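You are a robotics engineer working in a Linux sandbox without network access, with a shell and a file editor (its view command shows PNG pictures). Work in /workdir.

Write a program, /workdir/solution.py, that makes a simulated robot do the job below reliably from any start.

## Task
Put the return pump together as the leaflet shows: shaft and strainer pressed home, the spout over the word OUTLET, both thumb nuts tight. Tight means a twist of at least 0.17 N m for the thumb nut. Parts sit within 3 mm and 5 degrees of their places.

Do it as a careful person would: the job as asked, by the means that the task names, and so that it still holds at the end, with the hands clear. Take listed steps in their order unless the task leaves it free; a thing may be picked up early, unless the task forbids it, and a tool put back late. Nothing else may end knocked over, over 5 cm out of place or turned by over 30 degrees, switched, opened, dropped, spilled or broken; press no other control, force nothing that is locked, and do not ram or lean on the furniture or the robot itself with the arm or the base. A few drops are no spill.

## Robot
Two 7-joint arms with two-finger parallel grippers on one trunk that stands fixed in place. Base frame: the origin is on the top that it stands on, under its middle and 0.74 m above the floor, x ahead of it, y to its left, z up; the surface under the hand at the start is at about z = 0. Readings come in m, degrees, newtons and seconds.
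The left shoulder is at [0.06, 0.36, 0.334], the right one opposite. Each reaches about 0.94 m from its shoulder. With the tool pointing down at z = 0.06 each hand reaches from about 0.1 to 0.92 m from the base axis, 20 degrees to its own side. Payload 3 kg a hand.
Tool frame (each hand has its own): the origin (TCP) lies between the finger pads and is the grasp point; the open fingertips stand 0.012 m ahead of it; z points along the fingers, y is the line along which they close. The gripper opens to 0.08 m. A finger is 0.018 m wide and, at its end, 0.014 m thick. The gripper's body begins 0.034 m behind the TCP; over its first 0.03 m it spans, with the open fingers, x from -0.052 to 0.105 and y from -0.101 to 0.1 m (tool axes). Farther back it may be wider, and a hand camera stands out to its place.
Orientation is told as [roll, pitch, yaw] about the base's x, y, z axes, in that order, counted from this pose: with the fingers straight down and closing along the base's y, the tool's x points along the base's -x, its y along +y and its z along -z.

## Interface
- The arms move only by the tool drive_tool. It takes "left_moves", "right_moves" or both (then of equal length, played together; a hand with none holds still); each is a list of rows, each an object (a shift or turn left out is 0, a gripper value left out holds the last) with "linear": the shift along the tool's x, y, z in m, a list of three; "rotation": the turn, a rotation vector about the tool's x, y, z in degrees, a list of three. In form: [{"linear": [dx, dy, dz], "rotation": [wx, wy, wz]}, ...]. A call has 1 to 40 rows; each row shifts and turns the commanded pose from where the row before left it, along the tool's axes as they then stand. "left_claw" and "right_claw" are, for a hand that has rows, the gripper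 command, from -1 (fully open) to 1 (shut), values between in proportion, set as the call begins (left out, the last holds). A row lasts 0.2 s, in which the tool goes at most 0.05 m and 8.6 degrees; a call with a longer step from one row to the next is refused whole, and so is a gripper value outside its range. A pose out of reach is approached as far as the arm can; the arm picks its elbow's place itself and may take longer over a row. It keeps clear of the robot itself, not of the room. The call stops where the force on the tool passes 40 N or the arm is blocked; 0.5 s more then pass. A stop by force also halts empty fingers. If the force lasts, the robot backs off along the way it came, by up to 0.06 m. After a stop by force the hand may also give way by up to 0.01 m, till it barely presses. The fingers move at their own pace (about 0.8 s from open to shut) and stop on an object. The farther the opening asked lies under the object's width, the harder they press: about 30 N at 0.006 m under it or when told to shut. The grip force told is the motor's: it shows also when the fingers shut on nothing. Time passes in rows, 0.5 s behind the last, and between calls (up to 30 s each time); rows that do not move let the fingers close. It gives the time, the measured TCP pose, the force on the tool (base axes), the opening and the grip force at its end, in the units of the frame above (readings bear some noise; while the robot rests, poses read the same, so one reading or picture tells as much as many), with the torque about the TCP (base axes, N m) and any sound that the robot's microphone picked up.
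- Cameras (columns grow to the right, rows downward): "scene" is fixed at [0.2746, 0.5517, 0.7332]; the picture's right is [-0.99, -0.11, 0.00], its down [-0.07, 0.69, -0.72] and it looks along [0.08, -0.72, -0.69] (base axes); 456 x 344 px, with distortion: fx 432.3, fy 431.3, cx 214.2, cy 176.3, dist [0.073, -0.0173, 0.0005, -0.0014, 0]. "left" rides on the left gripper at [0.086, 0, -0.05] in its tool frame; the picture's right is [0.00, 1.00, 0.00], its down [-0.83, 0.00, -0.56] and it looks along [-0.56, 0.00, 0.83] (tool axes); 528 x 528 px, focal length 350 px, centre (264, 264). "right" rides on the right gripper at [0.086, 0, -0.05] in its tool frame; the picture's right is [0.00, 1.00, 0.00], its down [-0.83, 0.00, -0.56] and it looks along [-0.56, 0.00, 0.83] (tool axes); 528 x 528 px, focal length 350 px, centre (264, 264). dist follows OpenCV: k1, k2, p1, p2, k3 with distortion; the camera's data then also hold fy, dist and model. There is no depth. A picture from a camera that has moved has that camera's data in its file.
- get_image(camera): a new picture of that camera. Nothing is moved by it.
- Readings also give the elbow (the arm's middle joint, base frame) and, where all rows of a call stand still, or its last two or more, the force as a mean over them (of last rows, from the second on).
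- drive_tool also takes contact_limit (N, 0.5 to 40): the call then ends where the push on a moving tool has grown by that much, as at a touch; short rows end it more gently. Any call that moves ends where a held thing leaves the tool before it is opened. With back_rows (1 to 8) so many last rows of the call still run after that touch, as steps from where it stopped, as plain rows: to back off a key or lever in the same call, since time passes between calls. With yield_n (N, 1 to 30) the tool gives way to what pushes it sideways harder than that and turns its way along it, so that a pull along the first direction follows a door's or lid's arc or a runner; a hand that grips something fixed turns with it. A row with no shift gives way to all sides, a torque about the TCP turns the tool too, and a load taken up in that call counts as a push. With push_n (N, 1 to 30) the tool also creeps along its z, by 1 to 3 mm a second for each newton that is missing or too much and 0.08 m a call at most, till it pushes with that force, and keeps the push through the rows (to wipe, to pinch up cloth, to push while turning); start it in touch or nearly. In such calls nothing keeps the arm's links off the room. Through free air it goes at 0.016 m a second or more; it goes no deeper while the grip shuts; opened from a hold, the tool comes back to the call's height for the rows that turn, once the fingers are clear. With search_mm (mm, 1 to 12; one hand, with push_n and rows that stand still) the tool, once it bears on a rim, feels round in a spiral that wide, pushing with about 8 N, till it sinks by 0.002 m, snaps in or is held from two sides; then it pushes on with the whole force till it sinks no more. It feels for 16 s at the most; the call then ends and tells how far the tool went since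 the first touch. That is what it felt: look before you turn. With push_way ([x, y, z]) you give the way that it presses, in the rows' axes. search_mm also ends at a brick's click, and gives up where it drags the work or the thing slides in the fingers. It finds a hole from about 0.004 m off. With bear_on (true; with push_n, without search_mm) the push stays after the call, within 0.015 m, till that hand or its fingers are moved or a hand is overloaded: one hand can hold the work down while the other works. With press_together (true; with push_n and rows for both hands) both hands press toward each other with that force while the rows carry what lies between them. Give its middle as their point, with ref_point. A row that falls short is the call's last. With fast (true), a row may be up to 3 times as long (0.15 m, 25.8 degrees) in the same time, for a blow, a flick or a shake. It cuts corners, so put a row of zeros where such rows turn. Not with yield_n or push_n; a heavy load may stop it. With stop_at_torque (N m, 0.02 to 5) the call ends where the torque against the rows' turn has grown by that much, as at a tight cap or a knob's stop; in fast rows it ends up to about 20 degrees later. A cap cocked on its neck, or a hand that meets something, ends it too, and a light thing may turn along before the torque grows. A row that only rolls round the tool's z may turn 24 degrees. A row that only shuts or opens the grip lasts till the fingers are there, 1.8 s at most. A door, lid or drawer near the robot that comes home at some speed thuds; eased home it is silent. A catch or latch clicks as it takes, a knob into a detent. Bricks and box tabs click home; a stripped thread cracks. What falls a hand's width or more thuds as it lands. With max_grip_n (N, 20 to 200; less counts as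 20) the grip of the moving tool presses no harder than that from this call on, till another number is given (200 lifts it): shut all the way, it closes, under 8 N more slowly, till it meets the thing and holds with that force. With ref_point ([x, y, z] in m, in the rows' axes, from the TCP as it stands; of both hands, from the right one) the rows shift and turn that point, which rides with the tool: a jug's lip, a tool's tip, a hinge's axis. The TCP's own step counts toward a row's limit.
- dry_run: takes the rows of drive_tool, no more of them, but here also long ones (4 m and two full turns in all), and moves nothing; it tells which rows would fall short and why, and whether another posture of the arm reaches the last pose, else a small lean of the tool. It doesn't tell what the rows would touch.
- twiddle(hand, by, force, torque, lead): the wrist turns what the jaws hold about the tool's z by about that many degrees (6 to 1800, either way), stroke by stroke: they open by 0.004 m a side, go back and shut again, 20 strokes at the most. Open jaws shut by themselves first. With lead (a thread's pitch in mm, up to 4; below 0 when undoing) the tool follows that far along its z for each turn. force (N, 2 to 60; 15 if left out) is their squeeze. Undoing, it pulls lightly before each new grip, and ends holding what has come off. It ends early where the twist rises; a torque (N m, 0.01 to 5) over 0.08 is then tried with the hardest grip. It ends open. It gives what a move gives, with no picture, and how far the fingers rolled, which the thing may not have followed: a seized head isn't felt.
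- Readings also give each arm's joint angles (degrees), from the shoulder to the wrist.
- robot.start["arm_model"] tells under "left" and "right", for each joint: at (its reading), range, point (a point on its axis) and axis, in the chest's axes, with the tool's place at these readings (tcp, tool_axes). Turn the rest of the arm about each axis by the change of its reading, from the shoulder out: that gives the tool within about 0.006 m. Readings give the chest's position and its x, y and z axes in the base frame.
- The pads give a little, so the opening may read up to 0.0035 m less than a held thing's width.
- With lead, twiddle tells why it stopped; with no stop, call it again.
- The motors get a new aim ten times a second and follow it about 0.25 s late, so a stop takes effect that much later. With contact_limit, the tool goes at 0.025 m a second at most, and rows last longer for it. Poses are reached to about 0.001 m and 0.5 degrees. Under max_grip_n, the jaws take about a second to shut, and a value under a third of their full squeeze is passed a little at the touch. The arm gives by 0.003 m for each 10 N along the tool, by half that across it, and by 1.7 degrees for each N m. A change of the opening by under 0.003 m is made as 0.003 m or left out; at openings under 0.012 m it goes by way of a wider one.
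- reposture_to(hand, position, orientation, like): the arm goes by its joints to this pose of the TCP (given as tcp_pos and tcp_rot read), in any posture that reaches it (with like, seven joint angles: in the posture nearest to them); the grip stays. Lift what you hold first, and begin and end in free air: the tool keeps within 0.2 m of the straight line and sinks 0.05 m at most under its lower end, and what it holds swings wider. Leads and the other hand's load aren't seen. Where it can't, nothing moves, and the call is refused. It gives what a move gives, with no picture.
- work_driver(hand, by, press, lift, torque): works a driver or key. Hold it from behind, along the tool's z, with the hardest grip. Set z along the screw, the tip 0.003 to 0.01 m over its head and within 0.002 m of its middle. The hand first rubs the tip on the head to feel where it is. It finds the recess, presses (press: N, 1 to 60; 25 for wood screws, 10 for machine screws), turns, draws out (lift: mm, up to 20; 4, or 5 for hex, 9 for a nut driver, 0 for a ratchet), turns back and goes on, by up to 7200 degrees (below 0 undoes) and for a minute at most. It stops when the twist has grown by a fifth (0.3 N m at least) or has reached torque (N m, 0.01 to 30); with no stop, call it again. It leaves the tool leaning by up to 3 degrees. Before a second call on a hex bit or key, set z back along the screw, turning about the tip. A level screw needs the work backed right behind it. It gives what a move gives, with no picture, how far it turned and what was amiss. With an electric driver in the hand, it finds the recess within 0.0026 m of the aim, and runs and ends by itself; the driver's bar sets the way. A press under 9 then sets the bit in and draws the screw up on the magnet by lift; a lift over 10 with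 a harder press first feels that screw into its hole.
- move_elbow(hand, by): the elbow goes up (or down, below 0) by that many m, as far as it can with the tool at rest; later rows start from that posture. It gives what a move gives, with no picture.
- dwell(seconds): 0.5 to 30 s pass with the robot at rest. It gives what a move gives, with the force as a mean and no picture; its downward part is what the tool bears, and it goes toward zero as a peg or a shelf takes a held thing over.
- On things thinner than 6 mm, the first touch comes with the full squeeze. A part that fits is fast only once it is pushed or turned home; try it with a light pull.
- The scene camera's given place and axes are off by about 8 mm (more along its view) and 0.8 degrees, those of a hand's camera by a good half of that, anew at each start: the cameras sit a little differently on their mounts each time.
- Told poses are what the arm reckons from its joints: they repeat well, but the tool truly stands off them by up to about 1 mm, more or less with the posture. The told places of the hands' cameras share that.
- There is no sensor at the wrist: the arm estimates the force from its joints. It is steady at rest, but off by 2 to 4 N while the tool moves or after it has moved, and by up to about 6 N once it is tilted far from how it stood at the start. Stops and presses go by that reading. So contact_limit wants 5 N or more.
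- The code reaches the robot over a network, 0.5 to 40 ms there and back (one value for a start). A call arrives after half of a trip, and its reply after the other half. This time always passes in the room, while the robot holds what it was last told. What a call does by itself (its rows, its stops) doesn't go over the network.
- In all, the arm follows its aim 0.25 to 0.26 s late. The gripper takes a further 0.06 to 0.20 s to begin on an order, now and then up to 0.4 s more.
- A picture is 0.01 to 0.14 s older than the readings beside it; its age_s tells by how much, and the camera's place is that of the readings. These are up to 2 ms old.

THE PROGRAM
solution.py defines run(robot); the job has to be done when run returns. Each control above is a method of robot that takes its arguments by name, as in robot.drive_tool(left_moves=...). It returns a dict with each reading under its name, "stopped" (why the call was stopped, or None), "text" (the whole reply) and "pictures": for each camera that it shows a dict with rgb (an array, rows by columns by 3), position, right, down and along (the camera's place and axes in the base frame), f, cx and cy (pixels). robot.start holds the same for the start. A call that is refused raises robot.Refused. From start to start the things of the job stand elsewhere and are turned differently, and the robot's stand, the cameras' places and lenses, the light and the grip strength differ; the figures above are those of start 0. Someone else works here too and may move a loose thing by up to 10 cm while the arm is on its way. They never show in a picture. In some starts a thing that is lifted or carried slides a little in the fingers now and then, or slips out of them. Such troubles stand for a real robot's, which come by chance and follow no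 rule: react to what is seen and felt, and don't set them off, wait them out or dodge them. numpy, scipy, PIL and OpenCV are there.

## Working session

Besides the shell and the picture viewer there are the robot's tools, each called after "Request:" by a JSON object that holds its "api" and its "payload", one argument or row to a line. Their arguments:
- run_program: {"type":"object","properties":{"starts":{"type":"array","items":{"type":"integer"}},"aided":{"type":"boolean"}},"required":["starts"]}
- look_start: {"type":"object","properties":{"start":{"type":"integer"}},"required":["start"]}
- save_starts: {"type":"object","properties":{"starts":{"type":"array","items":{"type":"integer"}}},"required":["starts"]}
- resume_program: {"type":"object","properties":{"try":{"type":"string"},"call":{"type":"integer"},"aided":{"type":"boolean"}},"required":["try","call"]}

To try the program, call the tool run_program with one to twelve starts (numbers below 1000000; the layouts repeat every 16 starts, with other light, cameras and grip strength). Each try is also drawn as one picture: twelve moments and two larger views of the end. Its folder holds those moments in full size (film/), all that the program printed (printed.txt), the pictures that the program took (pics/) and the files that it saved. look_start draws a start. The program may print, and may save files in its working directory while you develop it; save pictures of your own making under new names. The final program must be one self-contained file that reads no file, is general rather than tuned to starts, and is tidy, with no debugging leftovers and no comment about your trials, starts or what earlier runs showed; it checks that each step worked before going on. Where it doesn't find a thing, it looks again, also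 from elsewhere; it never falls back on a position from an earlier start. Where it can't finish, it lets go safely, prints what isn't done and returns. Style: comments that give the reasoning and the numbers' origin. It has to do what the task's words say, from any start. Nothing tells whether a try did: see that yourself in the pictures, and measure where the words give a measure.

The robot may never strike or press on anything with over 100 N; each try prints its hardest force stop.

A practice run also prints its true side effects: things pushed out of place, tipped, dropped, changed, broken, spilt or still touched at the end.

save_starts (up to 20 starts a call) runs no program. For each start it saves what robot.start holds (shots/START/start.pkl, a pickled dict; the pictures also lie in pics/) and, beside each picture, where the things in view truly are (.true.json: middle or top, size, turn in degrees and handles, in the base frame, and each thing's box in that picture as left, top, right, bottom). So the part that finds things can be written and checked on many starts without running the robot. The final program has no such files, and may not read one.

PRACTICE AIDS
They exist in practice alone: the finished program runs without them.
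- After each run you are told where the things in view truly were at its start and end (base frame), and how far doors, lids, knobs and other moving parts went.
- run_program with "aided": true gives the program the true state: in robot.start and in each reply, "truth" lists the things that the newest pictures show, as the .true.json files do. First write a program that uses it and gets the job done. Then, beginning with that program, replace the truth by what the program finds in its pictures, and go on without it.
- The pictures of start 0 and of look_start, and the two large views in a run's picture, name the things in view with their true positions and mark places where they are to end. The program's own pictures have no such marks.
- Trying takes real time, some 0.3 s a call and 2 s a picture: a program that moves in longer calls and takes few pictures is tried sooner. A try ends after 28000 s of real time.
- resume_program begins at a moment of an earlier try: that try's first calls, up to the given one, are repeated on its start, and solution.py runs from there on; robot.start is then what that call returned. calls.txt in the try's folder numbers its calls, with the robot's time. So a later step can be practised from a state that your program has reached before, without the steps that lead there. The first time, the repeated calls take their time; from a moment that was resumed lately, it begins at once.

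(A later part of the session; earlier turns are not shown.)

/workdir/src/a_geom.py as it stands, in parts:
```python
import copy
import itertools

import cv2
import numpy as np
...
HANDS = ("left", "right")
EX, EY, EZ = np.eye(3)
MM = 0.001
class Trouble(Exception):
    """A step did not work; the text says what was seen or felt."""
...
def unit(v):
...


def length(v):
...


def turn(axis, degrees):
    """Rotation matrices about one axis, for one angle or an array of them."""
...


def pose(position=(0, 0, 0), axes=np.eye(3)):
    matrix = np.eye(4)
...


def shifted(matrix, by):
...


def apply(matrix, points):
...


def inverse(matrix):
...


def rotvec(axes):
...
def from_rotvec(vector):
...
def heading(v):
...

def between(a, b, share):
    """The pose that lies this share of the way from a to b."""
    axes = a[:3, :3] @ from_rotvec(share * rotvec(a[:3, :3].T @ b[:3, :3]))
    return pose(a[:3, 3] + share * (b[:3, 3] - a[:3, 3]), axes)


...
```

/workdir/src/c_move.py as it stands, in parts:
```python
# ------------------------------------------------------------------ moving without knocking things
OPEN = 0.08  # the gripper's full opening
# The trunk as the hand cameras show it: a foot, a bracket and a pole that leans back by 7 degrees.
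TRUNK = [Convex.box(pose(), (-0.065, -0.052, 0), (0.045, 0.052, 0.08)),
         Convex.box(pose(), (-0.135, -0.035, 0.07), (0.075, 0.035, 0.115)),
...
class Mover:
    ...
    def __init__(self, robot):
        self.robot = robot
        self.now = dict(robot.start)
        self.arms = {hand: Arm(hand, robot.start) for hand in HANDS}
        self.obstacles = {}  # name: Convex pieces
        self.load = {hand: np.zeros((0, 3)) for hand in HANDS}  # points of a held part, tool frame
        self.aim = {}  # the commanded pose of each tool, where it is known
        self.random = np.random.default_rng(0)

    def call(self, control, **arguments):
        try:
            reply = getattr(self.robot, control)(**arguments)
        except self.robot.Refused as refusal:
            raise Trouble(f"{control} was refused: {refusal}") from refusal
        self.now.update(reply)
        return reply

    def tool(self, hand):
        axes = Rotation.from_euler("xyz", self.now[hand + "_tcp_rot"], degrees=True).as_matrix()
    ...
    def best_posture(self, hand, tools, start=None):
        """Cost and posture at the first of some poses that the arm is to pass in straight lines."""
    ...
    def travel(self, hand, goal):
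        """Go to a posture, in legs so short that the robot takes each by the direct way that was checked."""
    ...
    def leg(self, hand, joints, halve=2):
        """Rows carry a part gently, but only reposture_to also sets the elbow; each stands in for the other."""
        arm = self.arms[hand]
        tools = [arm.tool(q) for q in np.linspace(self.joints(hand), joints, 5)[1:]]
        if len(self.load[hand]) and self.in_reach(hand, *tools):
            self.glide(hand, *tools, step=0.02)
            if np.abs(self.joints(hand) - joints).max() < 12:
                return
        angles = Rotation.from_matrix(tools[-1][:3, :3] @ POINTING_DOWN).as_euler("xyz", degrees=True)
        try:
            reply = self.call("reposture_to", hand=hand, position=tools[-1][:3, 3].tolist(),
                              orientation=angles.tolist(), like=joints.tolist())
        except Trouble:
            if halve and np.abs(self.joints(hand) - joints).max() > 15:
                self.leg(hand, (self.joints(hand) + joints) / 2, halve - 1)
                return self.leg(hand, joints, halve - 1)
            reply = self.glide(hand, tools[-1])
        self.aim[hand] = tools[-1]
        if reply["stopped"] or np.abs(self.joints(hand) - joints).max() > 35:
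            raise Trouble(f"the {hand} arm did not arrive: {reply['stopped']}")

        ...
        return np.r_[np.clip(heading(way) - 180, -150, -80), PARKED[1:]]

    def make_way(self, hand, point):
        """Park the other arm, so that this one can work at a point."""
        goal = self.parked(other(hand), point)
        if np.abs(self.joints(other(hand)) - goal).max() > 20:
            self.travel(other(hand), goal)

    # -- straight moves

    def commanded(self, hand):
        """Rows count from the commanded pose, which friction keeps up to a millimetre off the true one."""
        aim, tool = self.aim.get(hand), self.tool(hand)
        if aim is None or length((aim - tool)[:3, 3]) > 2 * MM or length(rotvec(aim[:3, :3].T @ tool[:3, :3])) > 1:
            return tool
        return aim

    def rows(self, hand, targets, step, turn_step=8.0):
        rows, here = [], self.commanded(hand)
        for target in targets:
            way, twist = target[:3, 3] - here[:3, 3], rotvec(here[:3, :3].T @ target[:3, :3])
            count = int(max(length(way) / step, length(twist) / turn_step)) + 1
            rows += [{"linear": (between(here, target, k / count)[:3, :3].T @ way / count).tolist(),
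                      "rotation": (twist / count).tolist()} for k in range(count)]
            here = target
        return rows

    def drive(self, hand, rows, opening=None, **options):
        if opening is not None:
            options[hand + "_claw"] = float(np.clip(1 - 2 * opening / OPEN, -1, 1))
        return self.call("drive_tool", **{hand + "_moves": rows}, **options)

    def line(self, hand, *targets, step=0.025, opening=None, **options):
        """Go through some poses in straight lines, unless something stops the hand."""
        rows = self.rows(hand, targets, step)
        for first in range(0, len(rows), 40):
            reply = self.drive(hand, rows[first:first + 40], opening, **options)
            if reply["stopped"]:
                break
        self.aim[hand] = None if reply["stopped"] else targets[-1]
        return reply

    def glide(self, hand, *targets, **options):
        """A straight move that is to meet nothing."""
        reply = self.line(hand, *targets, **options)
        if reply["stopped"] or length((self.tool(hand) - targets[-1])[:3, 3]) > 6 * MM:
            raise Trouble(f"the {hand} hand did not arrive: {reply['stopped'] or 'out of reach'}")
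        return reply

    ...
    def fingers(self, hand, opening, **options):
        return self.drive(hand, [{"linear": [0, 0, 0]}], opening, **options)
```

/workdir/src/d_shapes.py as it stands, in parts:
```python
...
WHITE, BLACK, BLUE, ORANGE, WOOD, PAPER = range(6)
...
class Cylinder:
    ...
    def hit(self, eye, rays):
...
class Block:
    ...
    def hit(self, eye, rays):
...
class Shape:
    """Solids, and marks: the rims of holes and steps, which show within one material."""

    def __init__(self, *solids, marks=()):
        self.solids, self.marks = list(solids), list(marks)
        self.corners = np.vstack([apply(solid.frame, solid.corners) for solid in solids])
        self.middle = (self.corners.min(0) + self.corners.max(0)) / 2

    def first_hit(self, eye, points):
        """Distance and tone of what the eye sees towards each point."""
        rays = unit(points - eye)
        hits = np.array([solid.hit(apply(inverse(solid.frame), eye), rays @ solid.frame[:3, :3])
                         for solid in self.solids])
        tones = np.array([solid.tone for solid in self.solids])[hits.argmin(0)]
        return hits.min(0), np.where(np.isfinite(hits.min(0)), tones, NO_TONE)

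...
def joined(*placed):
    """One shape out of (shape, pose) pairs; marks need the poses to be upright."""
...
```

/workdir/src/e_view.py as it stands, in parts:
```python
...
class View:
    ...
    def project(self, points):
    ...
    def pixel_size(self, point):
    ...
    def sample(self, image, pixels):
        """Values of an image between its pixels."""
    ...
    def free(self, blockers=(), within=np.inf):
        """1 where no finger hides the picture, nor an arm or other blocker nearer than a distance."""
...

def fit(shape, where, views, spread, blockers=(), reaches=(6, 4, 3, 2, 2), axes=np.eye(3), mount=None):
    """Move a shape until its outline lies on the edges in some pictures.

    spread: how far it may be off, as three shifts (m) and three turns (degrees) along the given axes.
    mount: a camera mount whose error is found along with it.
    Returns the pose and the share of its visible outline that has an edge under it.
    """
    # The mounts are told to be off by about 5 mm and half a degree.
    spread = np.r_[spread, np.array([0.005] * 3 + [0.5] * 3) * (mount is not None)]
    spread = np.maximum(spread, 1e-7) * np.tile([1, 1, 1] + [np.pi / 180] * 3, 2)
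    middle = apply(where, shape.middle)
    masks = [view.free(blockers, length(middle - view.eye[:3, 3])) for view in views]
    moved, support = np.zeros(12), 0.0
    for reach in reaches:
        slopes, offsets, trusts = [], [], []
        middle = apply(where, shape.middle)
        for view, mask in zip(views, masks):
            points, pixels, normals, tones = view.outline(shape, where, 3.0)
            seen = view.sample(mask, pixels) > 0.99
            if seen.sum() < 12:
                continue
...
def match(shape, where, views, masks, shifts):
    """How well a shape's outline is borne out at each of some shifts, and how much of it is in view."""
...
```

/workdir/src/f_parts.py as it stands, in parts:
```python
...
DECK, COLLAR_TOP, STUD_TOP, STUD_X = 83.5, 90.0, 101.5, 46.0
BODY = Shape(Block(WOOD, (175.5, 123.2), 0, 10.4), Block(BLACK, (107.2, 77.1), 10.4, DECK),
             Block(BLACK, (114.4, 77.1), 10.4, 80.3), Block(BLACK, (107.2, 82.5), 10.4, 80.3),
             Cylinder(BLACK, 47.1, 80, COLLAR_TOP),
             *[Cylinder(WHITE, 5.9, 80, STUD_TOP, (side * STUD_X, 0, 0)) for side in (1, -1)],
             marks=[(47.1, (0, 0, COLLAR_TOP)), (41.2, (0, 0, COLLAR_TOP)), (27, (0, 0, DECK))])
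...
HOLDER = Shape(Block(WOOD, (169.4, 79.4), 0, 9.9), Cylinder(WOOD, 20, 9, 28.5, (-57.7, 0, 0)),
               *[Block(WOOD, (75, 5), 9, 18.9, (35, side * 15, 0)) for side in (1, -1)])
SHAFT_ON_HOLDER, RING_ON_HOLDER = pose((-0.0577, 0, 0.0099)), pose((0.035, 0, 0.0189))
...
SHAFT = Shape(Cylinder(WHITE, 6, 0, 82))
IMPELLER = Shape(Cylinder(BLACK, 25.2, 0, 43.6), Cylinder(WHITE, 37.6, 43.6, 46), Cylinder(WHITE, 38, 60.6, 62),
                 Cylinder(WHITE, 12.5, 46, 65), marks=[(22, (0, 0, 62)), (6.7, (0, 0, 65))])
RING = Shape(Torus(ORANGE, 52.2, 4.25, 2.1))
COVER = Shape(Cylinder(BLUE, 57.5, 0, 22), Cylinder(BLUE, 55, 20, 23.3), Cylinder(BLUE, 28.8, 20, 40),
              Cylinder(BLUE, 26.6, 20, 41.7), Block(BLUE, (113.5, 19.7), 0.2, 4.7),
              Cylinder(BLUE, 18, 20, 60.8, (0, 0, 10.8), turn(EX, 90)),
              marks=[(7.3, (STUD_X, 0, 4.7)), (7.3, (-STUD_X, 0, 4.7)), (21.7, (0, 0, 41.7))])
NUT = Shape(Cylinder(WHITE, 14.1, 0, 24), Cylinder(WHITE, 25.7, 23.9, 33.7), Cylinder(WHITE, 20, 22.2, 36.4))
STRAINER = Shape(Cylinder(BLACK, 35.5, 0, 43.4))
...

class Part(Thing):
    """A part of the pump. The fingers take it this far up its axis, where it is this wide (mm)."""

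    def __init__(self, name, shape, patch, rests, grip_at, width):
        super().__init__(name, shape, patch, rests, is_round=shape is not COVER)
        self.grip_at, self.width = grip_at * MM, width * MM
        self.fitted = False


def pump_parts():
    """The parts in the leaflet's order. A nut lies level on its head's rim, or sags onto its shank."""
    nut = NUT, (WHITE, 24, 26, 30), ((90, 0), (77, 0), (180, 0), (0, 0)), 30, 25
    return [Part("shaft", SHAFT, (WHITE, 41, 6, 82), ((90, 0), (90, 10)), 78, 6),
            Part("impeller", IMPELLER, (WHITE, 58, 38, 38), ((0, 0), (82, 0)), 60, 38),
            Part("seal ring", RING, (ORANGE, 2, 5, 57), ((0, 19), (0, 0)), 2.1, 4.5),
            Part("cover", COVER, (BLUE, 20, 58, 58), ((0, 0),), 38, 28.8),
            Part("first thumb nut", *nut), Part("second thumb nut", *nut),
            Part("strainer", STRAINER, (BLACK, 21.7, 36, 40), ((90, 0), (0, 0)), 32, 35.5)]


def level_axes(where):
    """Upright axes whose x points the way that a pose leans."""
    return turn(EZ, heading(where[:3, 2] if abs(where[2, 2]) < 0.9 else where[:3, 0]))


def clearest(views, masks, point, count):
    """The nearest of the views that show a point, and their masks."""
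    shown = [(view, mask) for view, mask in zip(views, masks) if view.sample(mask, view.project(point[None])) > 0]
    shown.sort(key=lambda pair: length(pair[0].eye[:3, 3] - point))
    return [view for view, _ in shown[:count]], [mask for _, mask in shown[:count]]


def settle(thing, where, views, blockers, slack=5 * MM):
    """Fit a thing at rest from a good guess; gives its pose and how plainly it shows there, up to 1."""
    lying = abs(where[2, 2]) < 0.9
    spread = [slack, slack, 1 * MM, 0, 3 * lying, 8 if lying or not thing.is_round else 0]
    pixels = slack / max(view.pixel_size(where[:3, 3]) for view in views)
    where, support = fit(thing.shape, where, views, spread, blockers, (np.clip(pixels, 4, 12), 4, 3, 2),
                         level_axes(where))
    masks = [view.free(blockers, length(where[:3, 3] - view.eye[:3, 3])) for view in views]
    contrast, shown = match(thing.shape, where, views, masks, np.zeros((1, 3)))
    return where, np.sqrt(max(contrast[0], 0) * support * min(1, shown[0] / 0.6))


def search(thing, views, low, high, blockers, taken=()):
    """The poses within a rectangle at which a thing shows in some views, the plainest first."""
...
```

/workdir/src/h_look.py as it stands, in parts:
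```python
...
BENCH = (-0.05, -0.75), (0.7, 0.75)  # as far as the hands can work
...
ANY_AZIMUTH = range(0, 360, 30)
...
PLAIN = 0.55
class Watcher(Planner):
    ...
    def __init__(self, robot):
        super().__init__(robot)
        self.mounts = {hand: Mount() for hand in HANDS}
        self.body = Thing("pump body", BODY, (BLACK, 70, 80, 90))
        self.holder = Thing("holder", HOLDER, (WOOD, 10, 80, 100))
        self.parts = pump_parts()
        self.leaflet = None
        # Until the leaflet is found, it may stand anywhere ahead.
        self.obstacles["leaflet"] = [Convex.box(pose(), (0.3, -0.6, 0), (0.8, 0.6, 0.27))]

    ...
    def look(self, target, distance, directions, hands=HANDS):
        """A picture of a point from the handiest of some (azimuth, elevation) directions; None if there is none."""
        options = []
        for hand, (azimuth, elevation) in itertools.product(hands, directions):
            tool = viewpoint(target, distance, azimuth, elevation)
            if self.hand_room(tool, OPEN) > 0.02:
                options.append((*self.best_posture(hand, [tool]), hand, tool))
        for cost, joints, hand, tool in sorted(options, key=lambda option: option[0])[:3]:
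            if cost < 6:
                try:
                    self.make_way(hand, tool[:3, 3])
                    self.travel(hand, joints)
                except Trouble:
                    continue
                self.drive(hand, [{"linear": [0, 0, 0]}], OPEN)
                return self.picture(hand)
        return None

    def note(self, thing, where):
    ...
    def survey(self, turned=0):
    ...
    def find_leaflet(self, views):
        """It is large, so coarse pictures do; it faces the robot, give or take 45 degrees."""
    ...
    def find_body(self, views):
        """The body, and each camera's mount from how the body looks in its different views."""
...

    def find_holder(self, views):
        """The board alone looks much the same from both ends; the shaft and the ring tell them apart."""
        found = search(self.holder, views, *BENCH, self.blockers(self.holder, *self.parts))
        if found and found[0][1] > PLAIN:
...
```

View /workdir/pics/m.png

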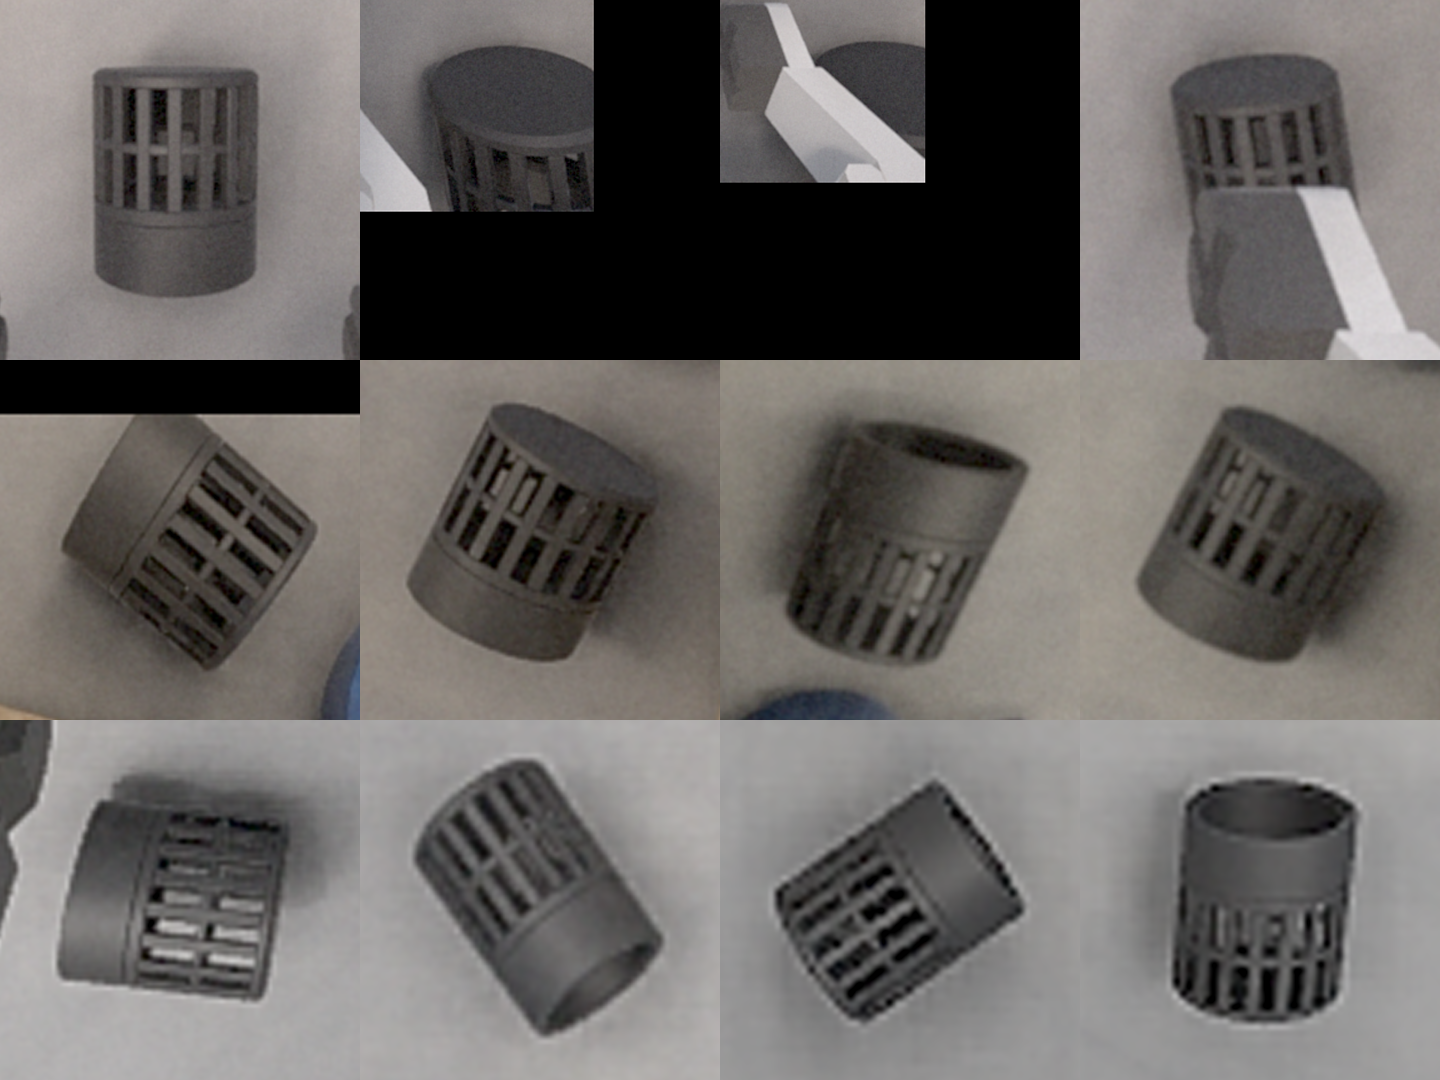

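```bash
cd /workdir; python - <<'EOF'
p='src/d_shapes.py'; s=open(p).read()
s=s.replace('''    def __init__(self, *solids, marks=()):
        self.solids, self.marks = list(solids), list(marks)
''','''    def __init__(self, *solids, marks=(), screens=()):
        self.solids, self.marks, self.screens = list(solids), list(marks), list(screens)
''')
s=s.replace('''    def first_hit(self, eye, points):
        """Distance and tone of what the eye sees towards each point."""
        rays = unit(points - eye)
        hits = np.array([solid.hit(apply(inverse(solid.frame), eye), rays @ solid.frame[:3, :3])
                         for solid in self.solids])
        tones = np.array([solid.tone for solid in self.solids])[hits.argmin(0)]
''','''    def among(self, screen, where):
        """The same shape, partly hidden by another one that has this pose in its frame."""
        return Shape(*self.solids, marks=self.marks, screens=joined((screen, where)).solids)

    def first_hit(self, eye, points):
        """Distance and tone of what the eye sees towards each point."""
        rays, solids = unit(points - eye), self.solids + self.screens
        hits = np.array([solid.hit(apply(inverse(solid.frame), eye), rays @ solid.frame[:3, :3]) for solid in solids])
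        tones = np.array([solid.tone for solid in solids])[hits.argmin(0)]
''')
open(p,'w').write(s)

p='src/c_move.py'; s=open(p).read()
old=s[s.index('    def commanded('):s.index('    def glide(')]
new='''    def commanded(self, hand):
        """Rows count from the commanded pose, which friction and contact keep a little off the true one."""
        return self.tool(hand) if self.aim[hand] is None else self.aim[hand]

    def rows(self, hand, targets, step):
        rows, here = [], self.commanded(hand)
        for target in targets:
            way, twist = target[:3, 3] - here[:3, 3], rotvec(here[:3, :3].T @ target[:3, :3])
            count = int(max(length(way) / step, length(twist) / 8) - 0.01) + 1
            rows += [{"linear": (between(here, target, k / count)[:3, :3].T @ way / count).tolist(),
                      "rotation": (twist / count).tolist()} for k in range(count)]
            here = target
        return rows

    def drive(self, hand, rows, opening=None, **options):
        if opening is not None:
            options[hand + "_claw"] = float(np.clip(1 - 2 * opening / OPEN, -1, 1))
        reply = self.call("drive_tool", **{hand + "_moves": rows}, **options)
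        if reply["stopped"] or "push_n" in options or "out of reach" in reply["text"]:
            self.aim[hand] = None
        elif self.aim[hand] is not None:
            for row in rows:
                self.aim[hand] = self.aim[hand] @ pose(row["linear"], from_rotvec(row["rotation"]))
        return reply

    def line(self, hand, *targets, step=0.025, rest=0, **options):
        """Go through some poses in straight lines, unless something stops the hand."""
        self.aim[hand] = self.commanded(hand)
        rows = self.rows(hand, targets, step) + [STILL] * rest
        for first in range(0, len(rows), 40):
            reply = self.drive(hand, rows[first:first + 40], **options)
            if self.aim[hand] is None:
                break
        return reply

'''
s=s.replace(old,new)
s=s.replace('''        self.aim = {}  # the commanded pose of each tool, where it is known
''','''        self.aim = dict.fromkeys(HANDS)  # the commanded pose of each tool, where it is known
        self.sounds = []
''')
s=s.replace('''        self.now.update(reply)
        return reply
''','''        self.now.update(reply)
        self.sounds += re.findall(r"snap|click|pop|crack|thud", str(reply.get("heard", "")))
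        return reply
''')
s=s.replace('''return self.drive(hand, [{"linear": [0, 0, 0]}], opening, **options)''','''return self.drive(hand, [STILL], opening, **options)''')
s=s.replace('''OPEN = 0.08  # the gripper's full opening
''','''OPEN = 0.08  # the gripper's full opening
STILL = {"linear": [0, 0, 0], "rotation": [0, 0, 0]}
''')
s=s.replace('''        self.aim[hand] = tools[-1]
        if reply["stopped"] or''','''        self.aim[hand] = None if reply["stopped"] else tools[-1]
        if reply["stopped"] or''')
s=s.replace('''    # -- straight moves
''','''    def go(self, hand, way):
        """Bring a hand to the first of some poses, in a posture from which it can pass through the others."""
        self.make_way(hand, way[-1][:3, 3])
        joints = self.best_posture(hand, way)[1]
        if joints is None:
            raise Trouble(f"the {hand} arm has no posture for that")
        self.travel(hand, joints)

    # -- straight moves
''')
open(p,'w').write(s)
p='src/a_geom.py'; s=open(p).read()
s=s.replace("import itertools\n","import itertools\nimport re\n")
s=s.replace('''def between(a, b, share):''','''def apart(a, b):
    """The distance and the angle between two poses."""
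    return length(a[:3, 3] - b[:3, 3]), length(rotvec(a[:3, :3].T @ b[:3, :3]))


def between(a, b, share):''')
open(p,'w').write(s)

p='src/f_parts.py'; s=open(p).read()
old=s[s.index('class Part('):s.index('def level_axes')]
new='''class Part(Thing):
    """A part of the pump.

    grip: how far up its axis the fingers take it, and how wide it is there (mm).
    levels: the height of its lower end where it first meets the pump, is plainly in, and is seated (mm).
    """

    def __init__(self, name, shape, patch, rests, grip, levels, x=0.0):
        super().__init__(name, shape, patch, rests, is_round=shape is not COVER)
        self.grip_at, self.width = np.array(grip) * MM
        self.meets, self.entered, seated = np.array(levels) * MM
        self.seat = pose((x * MM, 0, seated))  # in the body's frame
        self.placed = False


def pump_parts():
    """The parts in the leaflet's order. A nut lies level on its head's rim, or sags onto its shank."""
    nut = NUT, (WHITE, 24, 26, 30), ((90, 0), (77, 0), (180, 0), (0, 0)), (30, 25), (STUD_TOP, 100.3, 92.9)
    return [Part("shaft", SHAFT, (WHITE, 41, 6, 82), ((90, 0), (90, 10)), (78, 6), (43.5, 39, 29.5)),
            Part("impeller", IMPELLER, (WHITE, 58, 38, 38), ((0, 0), (82, 0)), (60, 38), (111.5, 106, 43.5)),
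            Part("seal ring", RING, (ORANGE, 2, 5, 57), ((0, 19), (0, 0)), (2.1, 4.5), (114, 114, 83.9)),
            Part("cover", COVER, (BLUE, 20, 58, 58), ((0, 0),), (38, 28.8), (STUD_TOP, 91, 88)),
            Part("first thumb nut", *nut, x=-STUD_X), Part("second thumb nut", *nut, x=STUD_X),
            Part("strainer", STRAINER, (BLACK, 21.7, 36, 40), ((90, 0), (0, 0)), (32, 35.5), (129.7, 125, 111.5))]


def end_for_end(shape, where):
    """The pose of a plain cylinder that looks the same, with its ends exchanged."""
    return where @ pose(2 * shape.middle, turn(EX, 180))


def slots_last(where, views):
    """The strainer's pose with the smooth sleeve at its origin and the slotted half beyond."""
    poses, stripes = (where, end_for_end(STRAINER, where)), np.zeros(2)
    for view, (k, candidate) in itertools.product(views, enumerate(poses)):
        eye = apply(inverse(candidate), view.eye[:3, 3]) - STRAINER.middle
        arc = turn(EZ, heading(eye) + np.arange(-40, 41, 5)) @ EX * STRAINER.solids[0].radius
        pixels = view.project(apply(candidate, arc[:, None] + np.arange(32, 39)[:, None] * EZ * MM))
        if view.sample(view.free(), pixels).min() > 0:
            shade = view.sample(view.log, pixels).mean((1, 2))
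            stripes[k] += np.abs(np.diff(shade, 2)).mean() * length(eye[:2]) / length(eye) ** 3
    return poses[stripes.argmax()]


'''
s=s.replace(old,new)
s=s.replace('''def settle(thing, where, views, blockers, slack=5 * MM):
    """Fit a thing at rest from a good guess; gives its pose and how plainly it shows there, up to 1."""
    lying = abs(where[2, 2]) < 0.9
    spread = [slack, slack, 1 * MM, 0, 3 * lying, 8 if lying or not thing.is_round else 0]
    pixels = slack / max(view.pixel_size(where[:3, 3]) for view in views)
    where, support = fit(thing.shape, where, views, spread, blockers, (np.clip(pixels, 4, 12), 4, 3, 2),
                         level_axes(where))
    masks = [view.free(blockers, length(where[:3, 3] - view.eye[:3, 3])) for view in views]
    contrast, shown = match(thing.shape, where, views, masks, np.zeros((1, 3)))
    return where, np.sqrt(max(contrast[0], 0) * support * min(1, shown[0] / 0.6))
''','''def rated_fit(shape, where, views, spread, blockers=(), axes=np.eye(3)):
    """Fit a shape from a good guess; gives its pose and how plainly it shows there, up to 1."""
    reach = np.clip(max(spread[:3]) / max(view.pixel_size(where[:3, 3]) for view in views), 4, 12)
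    where, support = fit(shape, where, views, spread, blockers, (reach, reach * 0.7, 4, 3, 2), axes)
    masks = [view.free(blockers, length(where[:3, 3] - view.eye[:3, 3])) for view in views]
    contrast, shown = match(shape, where, views, masks, np.zeros((1, 3)))
    return where, np.sqrt(max(contrast[0], 0) * support * min(1, shown[0] / 0.6))


def settle(thing, where, views, blockers, slack=4 * MM):
    """The same for a thing at rest, which keeps its height and can only turn in some ways."""
    lying = abs(where[2, 2]) < 0.9
    spread = [slack, slack, 1 * MM, 0, 3 * lying, 8 if lying or not thing.is_round else 0]
    return rated_fit(thing.shape, where, views, spread, blockers, level_axes(where))
''')
open(p,'w').write(s)

p='src/h_look.py'; s=open(p).read()
s=s.replace('''self.drive(hand, [{"linear": [0, 0, 0]}], OPEN)''','''self.fingers(hand, OPEN)''')
s=s.replace('''        self.parts = pump_parts()
''','''        self.parts = pump_parts()
        self.shaft, self.impeller, self.ring, self.cover, *self.nuts, self.strainer = self.parts
''')
s=s[:s.index('    def find_holder(')]+'''    def look_round(self):
        for hand in HANDS:
            self.glide(hand, shifted(self.tool(hand), EZ * max(0, 0.42 - self.tool(hand)[2, 3])))
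        views = self.survey()
        self.find_leaflet(views)
        self.find_body(views)
        # Plain colours first: what is known is masked, and cannot be taken for the white nuts.
        for part in [self.shaft, self.ring, self.cover, self.impeller, self.strainer] + self.nuts:
            self.spot(part, views, *BENCH)

    # -- loose parts

    def spot_holder(self, views, low, high):
        """The board alone looks much the same from both ends; the shaft and the ring tell them apart."""
        blockers = self.blockers(self.holder, self.shaft, self.ring)
        found = search(self.holder, views, np.array(low) - 0.06, np.array(high) + 0.06, blockers)
        if not found or found[0][1] < PLAIN:
            return
        ends = [found[0][0] @ pose(axes=turn(EZ, yaw)) for yaw in (0, 180)]
        if self.holder.where is not None and self.shaft.placed:
            return self.note(self.holder, min(ends, key=lambda end: apart(end, self.holder.where)[1]))
        laden = joined((HOLDER, pose()), (SHAFT, SHAFT_ON_HOLDER), (RING, RING_ON_HOLDER))
        fits = [rated_fit(laden, end, views, [2 * MM, 2 * MM, MM, 0, 0, 2], blockers) for end in ends]
        self.note(self.holder, max(fits, key=lambda pair: pair[1])[0])

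    def refit(self, part, where, views):
        """A part's pose and score from a good guess. The shaft may stand in its holder's socket."""
        blockers = self.blockers(part, *([self.holder, self.ring] if part in (self.shaft, self.ring) else []))
        if part is self.shaft and where[2, 2] > 0.9:
            return rated_fit(SHAFT.among(HOLDER, inverse(SHAFT_ON_HOLDER)), where, views,
                             [0.7 * MM, 0.7 * MM, 0.5 * MM, 0.5, 0.5, 0], blockers)
        return settle(part, where, views, blockers)

    def spot(self, part, views, low, high):
        """Search a rectangle of the bench for a part, and note where it is; False if it does not show."""
        found, beside = [], [part]
        if part in (self.shaft, self.ring):
            beside += [self.holder, self.ring]
            self.spot_holder(views, low, high)
        if part is self.shaft and self.holder.where is not None:
            found = [self.refit(part, self.holder.where @ SHAFT_ON_HOLDER, views)]
        if not found or found[0][1] < PLAIN:
            found = search(part, views, low, high, self.blockers(*beside))
        if not found or found[0][1] < PLAIN:
            return False
        where = found[0][0]
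        if part is self.strainer:
            where = slots_last(where, views)
        if part is self.shaft and part.where is not None and where[:3, 2] @ part.where[:3, 2] < -0.5:
            where = end_for_end(SHAFT, where)
        self.note(part, where)
        return True

    def find(self, part, near):
        """Look for a part: from above and from the sides of where it last was, then all over the bench."""
        self.note(part, None)
        views = []
        if near is not None:
            for distance, azimuths, elevations in ((0.38, ANY_AZIMUTH, (90, 75)), (0.3, range(0, 180, 30), (70, 55)),
                                                   (0.3, range(180, 360, 30), (70, 55))):
                view = self.look(np.r_[near[:2], 0], distance, itertools.product(azimuths, elevations))
                views += [view] if view else []
                if view and self.spot(part, views, near[:2] - 0.25, near[:2] + 0.25):
                    return
        if not self.spot(part, self.survey(turned=self.random.uniform(0, 360)), *BENCH):
            raise Trouble(f"the {part.name} was not found")

    def check_neighbours(self, part, view):
        """Other parts near this one may have been moved too, and the hand is to keep clear of them."""
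        for neighbour in self.parts:
            if neighbour is part or neighbour.placed or neighbour.where is None:
                continue
            middle = neighbour.middle
            shown = view.sample(view.free(self.blockers(neighbour, self.holder)), view.project(neighbour.corners))
            if shown.min() > 0 and self.refit(neighbour, neighbour.where, [view])[1] < PLAIN:
                self.spot(neighbour, [view], middle[:2] - 0.12, middle[:2] + 0.12)

    # -- the pump as it grows

    def assembly(self, *but):
        """The body with the parts that are on it, in the body's frame."""
        return joined((BODY, pose()), *[(part.shape, inverse(self.body.where) @ part.where)
                                        for part in self.parts if part.placed and part not in but])

    def seen_body(self, views, blockers=(), but=()):
        """The body's pose as these pictures have it, with the arm's own error in this posture taken out."""
        where, _ = fit(self.assembly(*but), self.body.where, views, [1.2 * MM, 1.2 * MM, 0.6 * MM, 0, 0, 0.4],
                       [], (5, 4, 3, 2, 2), masks=[view.free(blockers) for view in views])
        return where

    def seen_on_pump(self, part, views, guess, spread):
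        """Fit a part that is on the pump, from a guess in the body's frame; gives its pose there, and its score."""
        body = self.seen_body(views, [apply(self.body.where @ guess, part.shape.corners)] * (part is not self.ring),
                              [part])
        shape = part.shape.among(self.assembly(part), inverse(guess))
        where, score = rated_fit(shape, body @ guess, views, spread)
        return inverse(body) @ where, score


'''
open(p,'w').write(s)
p='src/e_view.py'; s=open(p).read()
s=s.replace("axes=np.eye(3), mount=None):","axes=np.eye(3), mount=None, masks=None):")
s=s.replace("    masks = [view.free(blockers, length(middle - view.eye[:3, 3])) for view in views]\n    moved","    masks = masks or [view.free(blockers, length(middle - view.eye[:3, 3])) for view in views]\n    moved")
open(p,'w').write(s)
EOF
grep -n "heard" runs/014_start0/printed.txt runs/013_start0/printed.txt | head -3; sed "s/'stops so far[^']*'//" runs/016_start0/printed.txt | cut -c1-120 | head -12;  sed "s/'stops so far[^']*'//" runs/015_start0/printed.txt | cut -c1-120 | tail -22
```

```text
runs/013_start0/printed.txt:4:4 step [ 291.2 -119.1  107.3] F [-0.5 -1.7 17.8] gap 0.005 None ['heard: snap']
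runs/013_start0/printed.txt:17:18 step [ 290.4 -119.7  112.9] F [ 0.4  0.3 -1.7] gap 0.005 None ['heard: pop']
1 step [ 291.3 -119.1  151.6] F [-1.6 -2.5 16. ] gap 0.0367 None []
2 step [ 291.3 -119.1  146.5] F [-0.9 -1.  16.9] gap 0.0367 None []
3 step [ 291.5 -118.9  142.4] F [-1.8 -0.1 15.5] gap 0.0367 None []
4 step [ 291.1 -119.1  136.6] F [-1.8 -2.7 14.5] gap 0.0367 None []
5 step [ 291.2 -119.1  131.8] F [-0.3 -0.4 16.2] gap 0.0367 None []
6 step [ 291.2 -119.2  126.5] F [-0.7 -2.4 17.8] gap 0.0367 None []
7 step [ 291.1 -119.1  121.4] F [-3.4 -2.6 18.2] gap 0.0367 None []
8 step [ 291.  -119.2  116.3] F [-2.1 -1.5 17.1] gap 0.0367 None []
9 step [ 291.3 -119.2  111.1] F [-1.7 -3.5 15.1] gap 0.0367 None []
10 step [ 291.  -119.5  105. ] F [-2.5 -1.1 16.6] gap 0.0367 None []
11 step [ 290.5 -118.9  103.7] F [-1.3 -0.8 12. ] gap 0.0365 stopped in row 2 (right hand): the force on the tool passed
   TRUE impeller [0.29, -0.119, 0.077] -105.0 0 [0.044, 0.11]
23 down [145.5  76.7  23.6] [  -0.1    0.1 -163.6] F [ 0.4  2.5 -0.7] gap 0.0748 0.1 stop None
       [] [-0.25, -0.01, 0.03]
24 shut [145.3  76.8  24.3] [  -0.1    0.1 -163.6] F [ 0.6  1.3 -0.5] gap 0.0521 0.1 stop None
       [] [-0.28, 0.09, 0.06]
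25 lift [145.3  76.9  54.3] [  -0.1    0.1 -163.6] F [1.7 1.7 0.5] gap 0.0517 0.2 stop None
       [] [-0.01, 0.15, 0.0]
   TRUE orange seal ring [0.145, 0.077, 0.021] -75.0 0 [0.019, 0.023]
27 squeeze [145.3  76.9  54.3] [  -0.1    0.1 -163.6] F [1.6 1.5 0.6] gap 0.0487 0.2 stop None
       [] [0.01, 0.13, -0.02]
   TRUE orange seal ring [0.145, 0.077, 0.021] -75.0 0 [0.019, 0.023]
29 squeeze [145.3  76.9  54.3] [  -0.1    0.1 -163.6] F [1.8 1.5 0.6] gap 0.0458 0.0 stop None
       [] [0.03, 0.15, -0.01]
   TRUE orange seal ring [0.145, 0.077, 0.021] -75.0 0 [0.019, 0.023]
31 squeeze [145.3  76.9  54.3] [  -0.1    0.1 -163.6] F [1.7 1.4 0.5] gap 0.0397 0.0 stop None
       [] [0.03, 0.13, 0.0]
   TRUE orange seal ring [0.145, 0.077, 0.021] -75.0 0 [0.019, 0.023]
33 squeeze [145.3  76.9  54.3] [  -0.1    0.1 -163.6] F [1.7 1.5 0.5] gap 0.0517 0.1 stop None
       [] [0.02, 0.14, -0.01]
   TRUE orange seal ring [0.145, 0.077, 0.021] -75.0 0 [0.019, 0.023]
35 squeeze [145.3  76.9  54.3] [  -0.1    0.1 -163.6] F [1.7 1.4 0.6] gap 0.0546 0.0 stop None
       [] [0.03, 0.15, -0.02]
   TRUE orange seal ring [0.145, 0.077, 0.021] -75.0 0 [0.019, 0.023]
```

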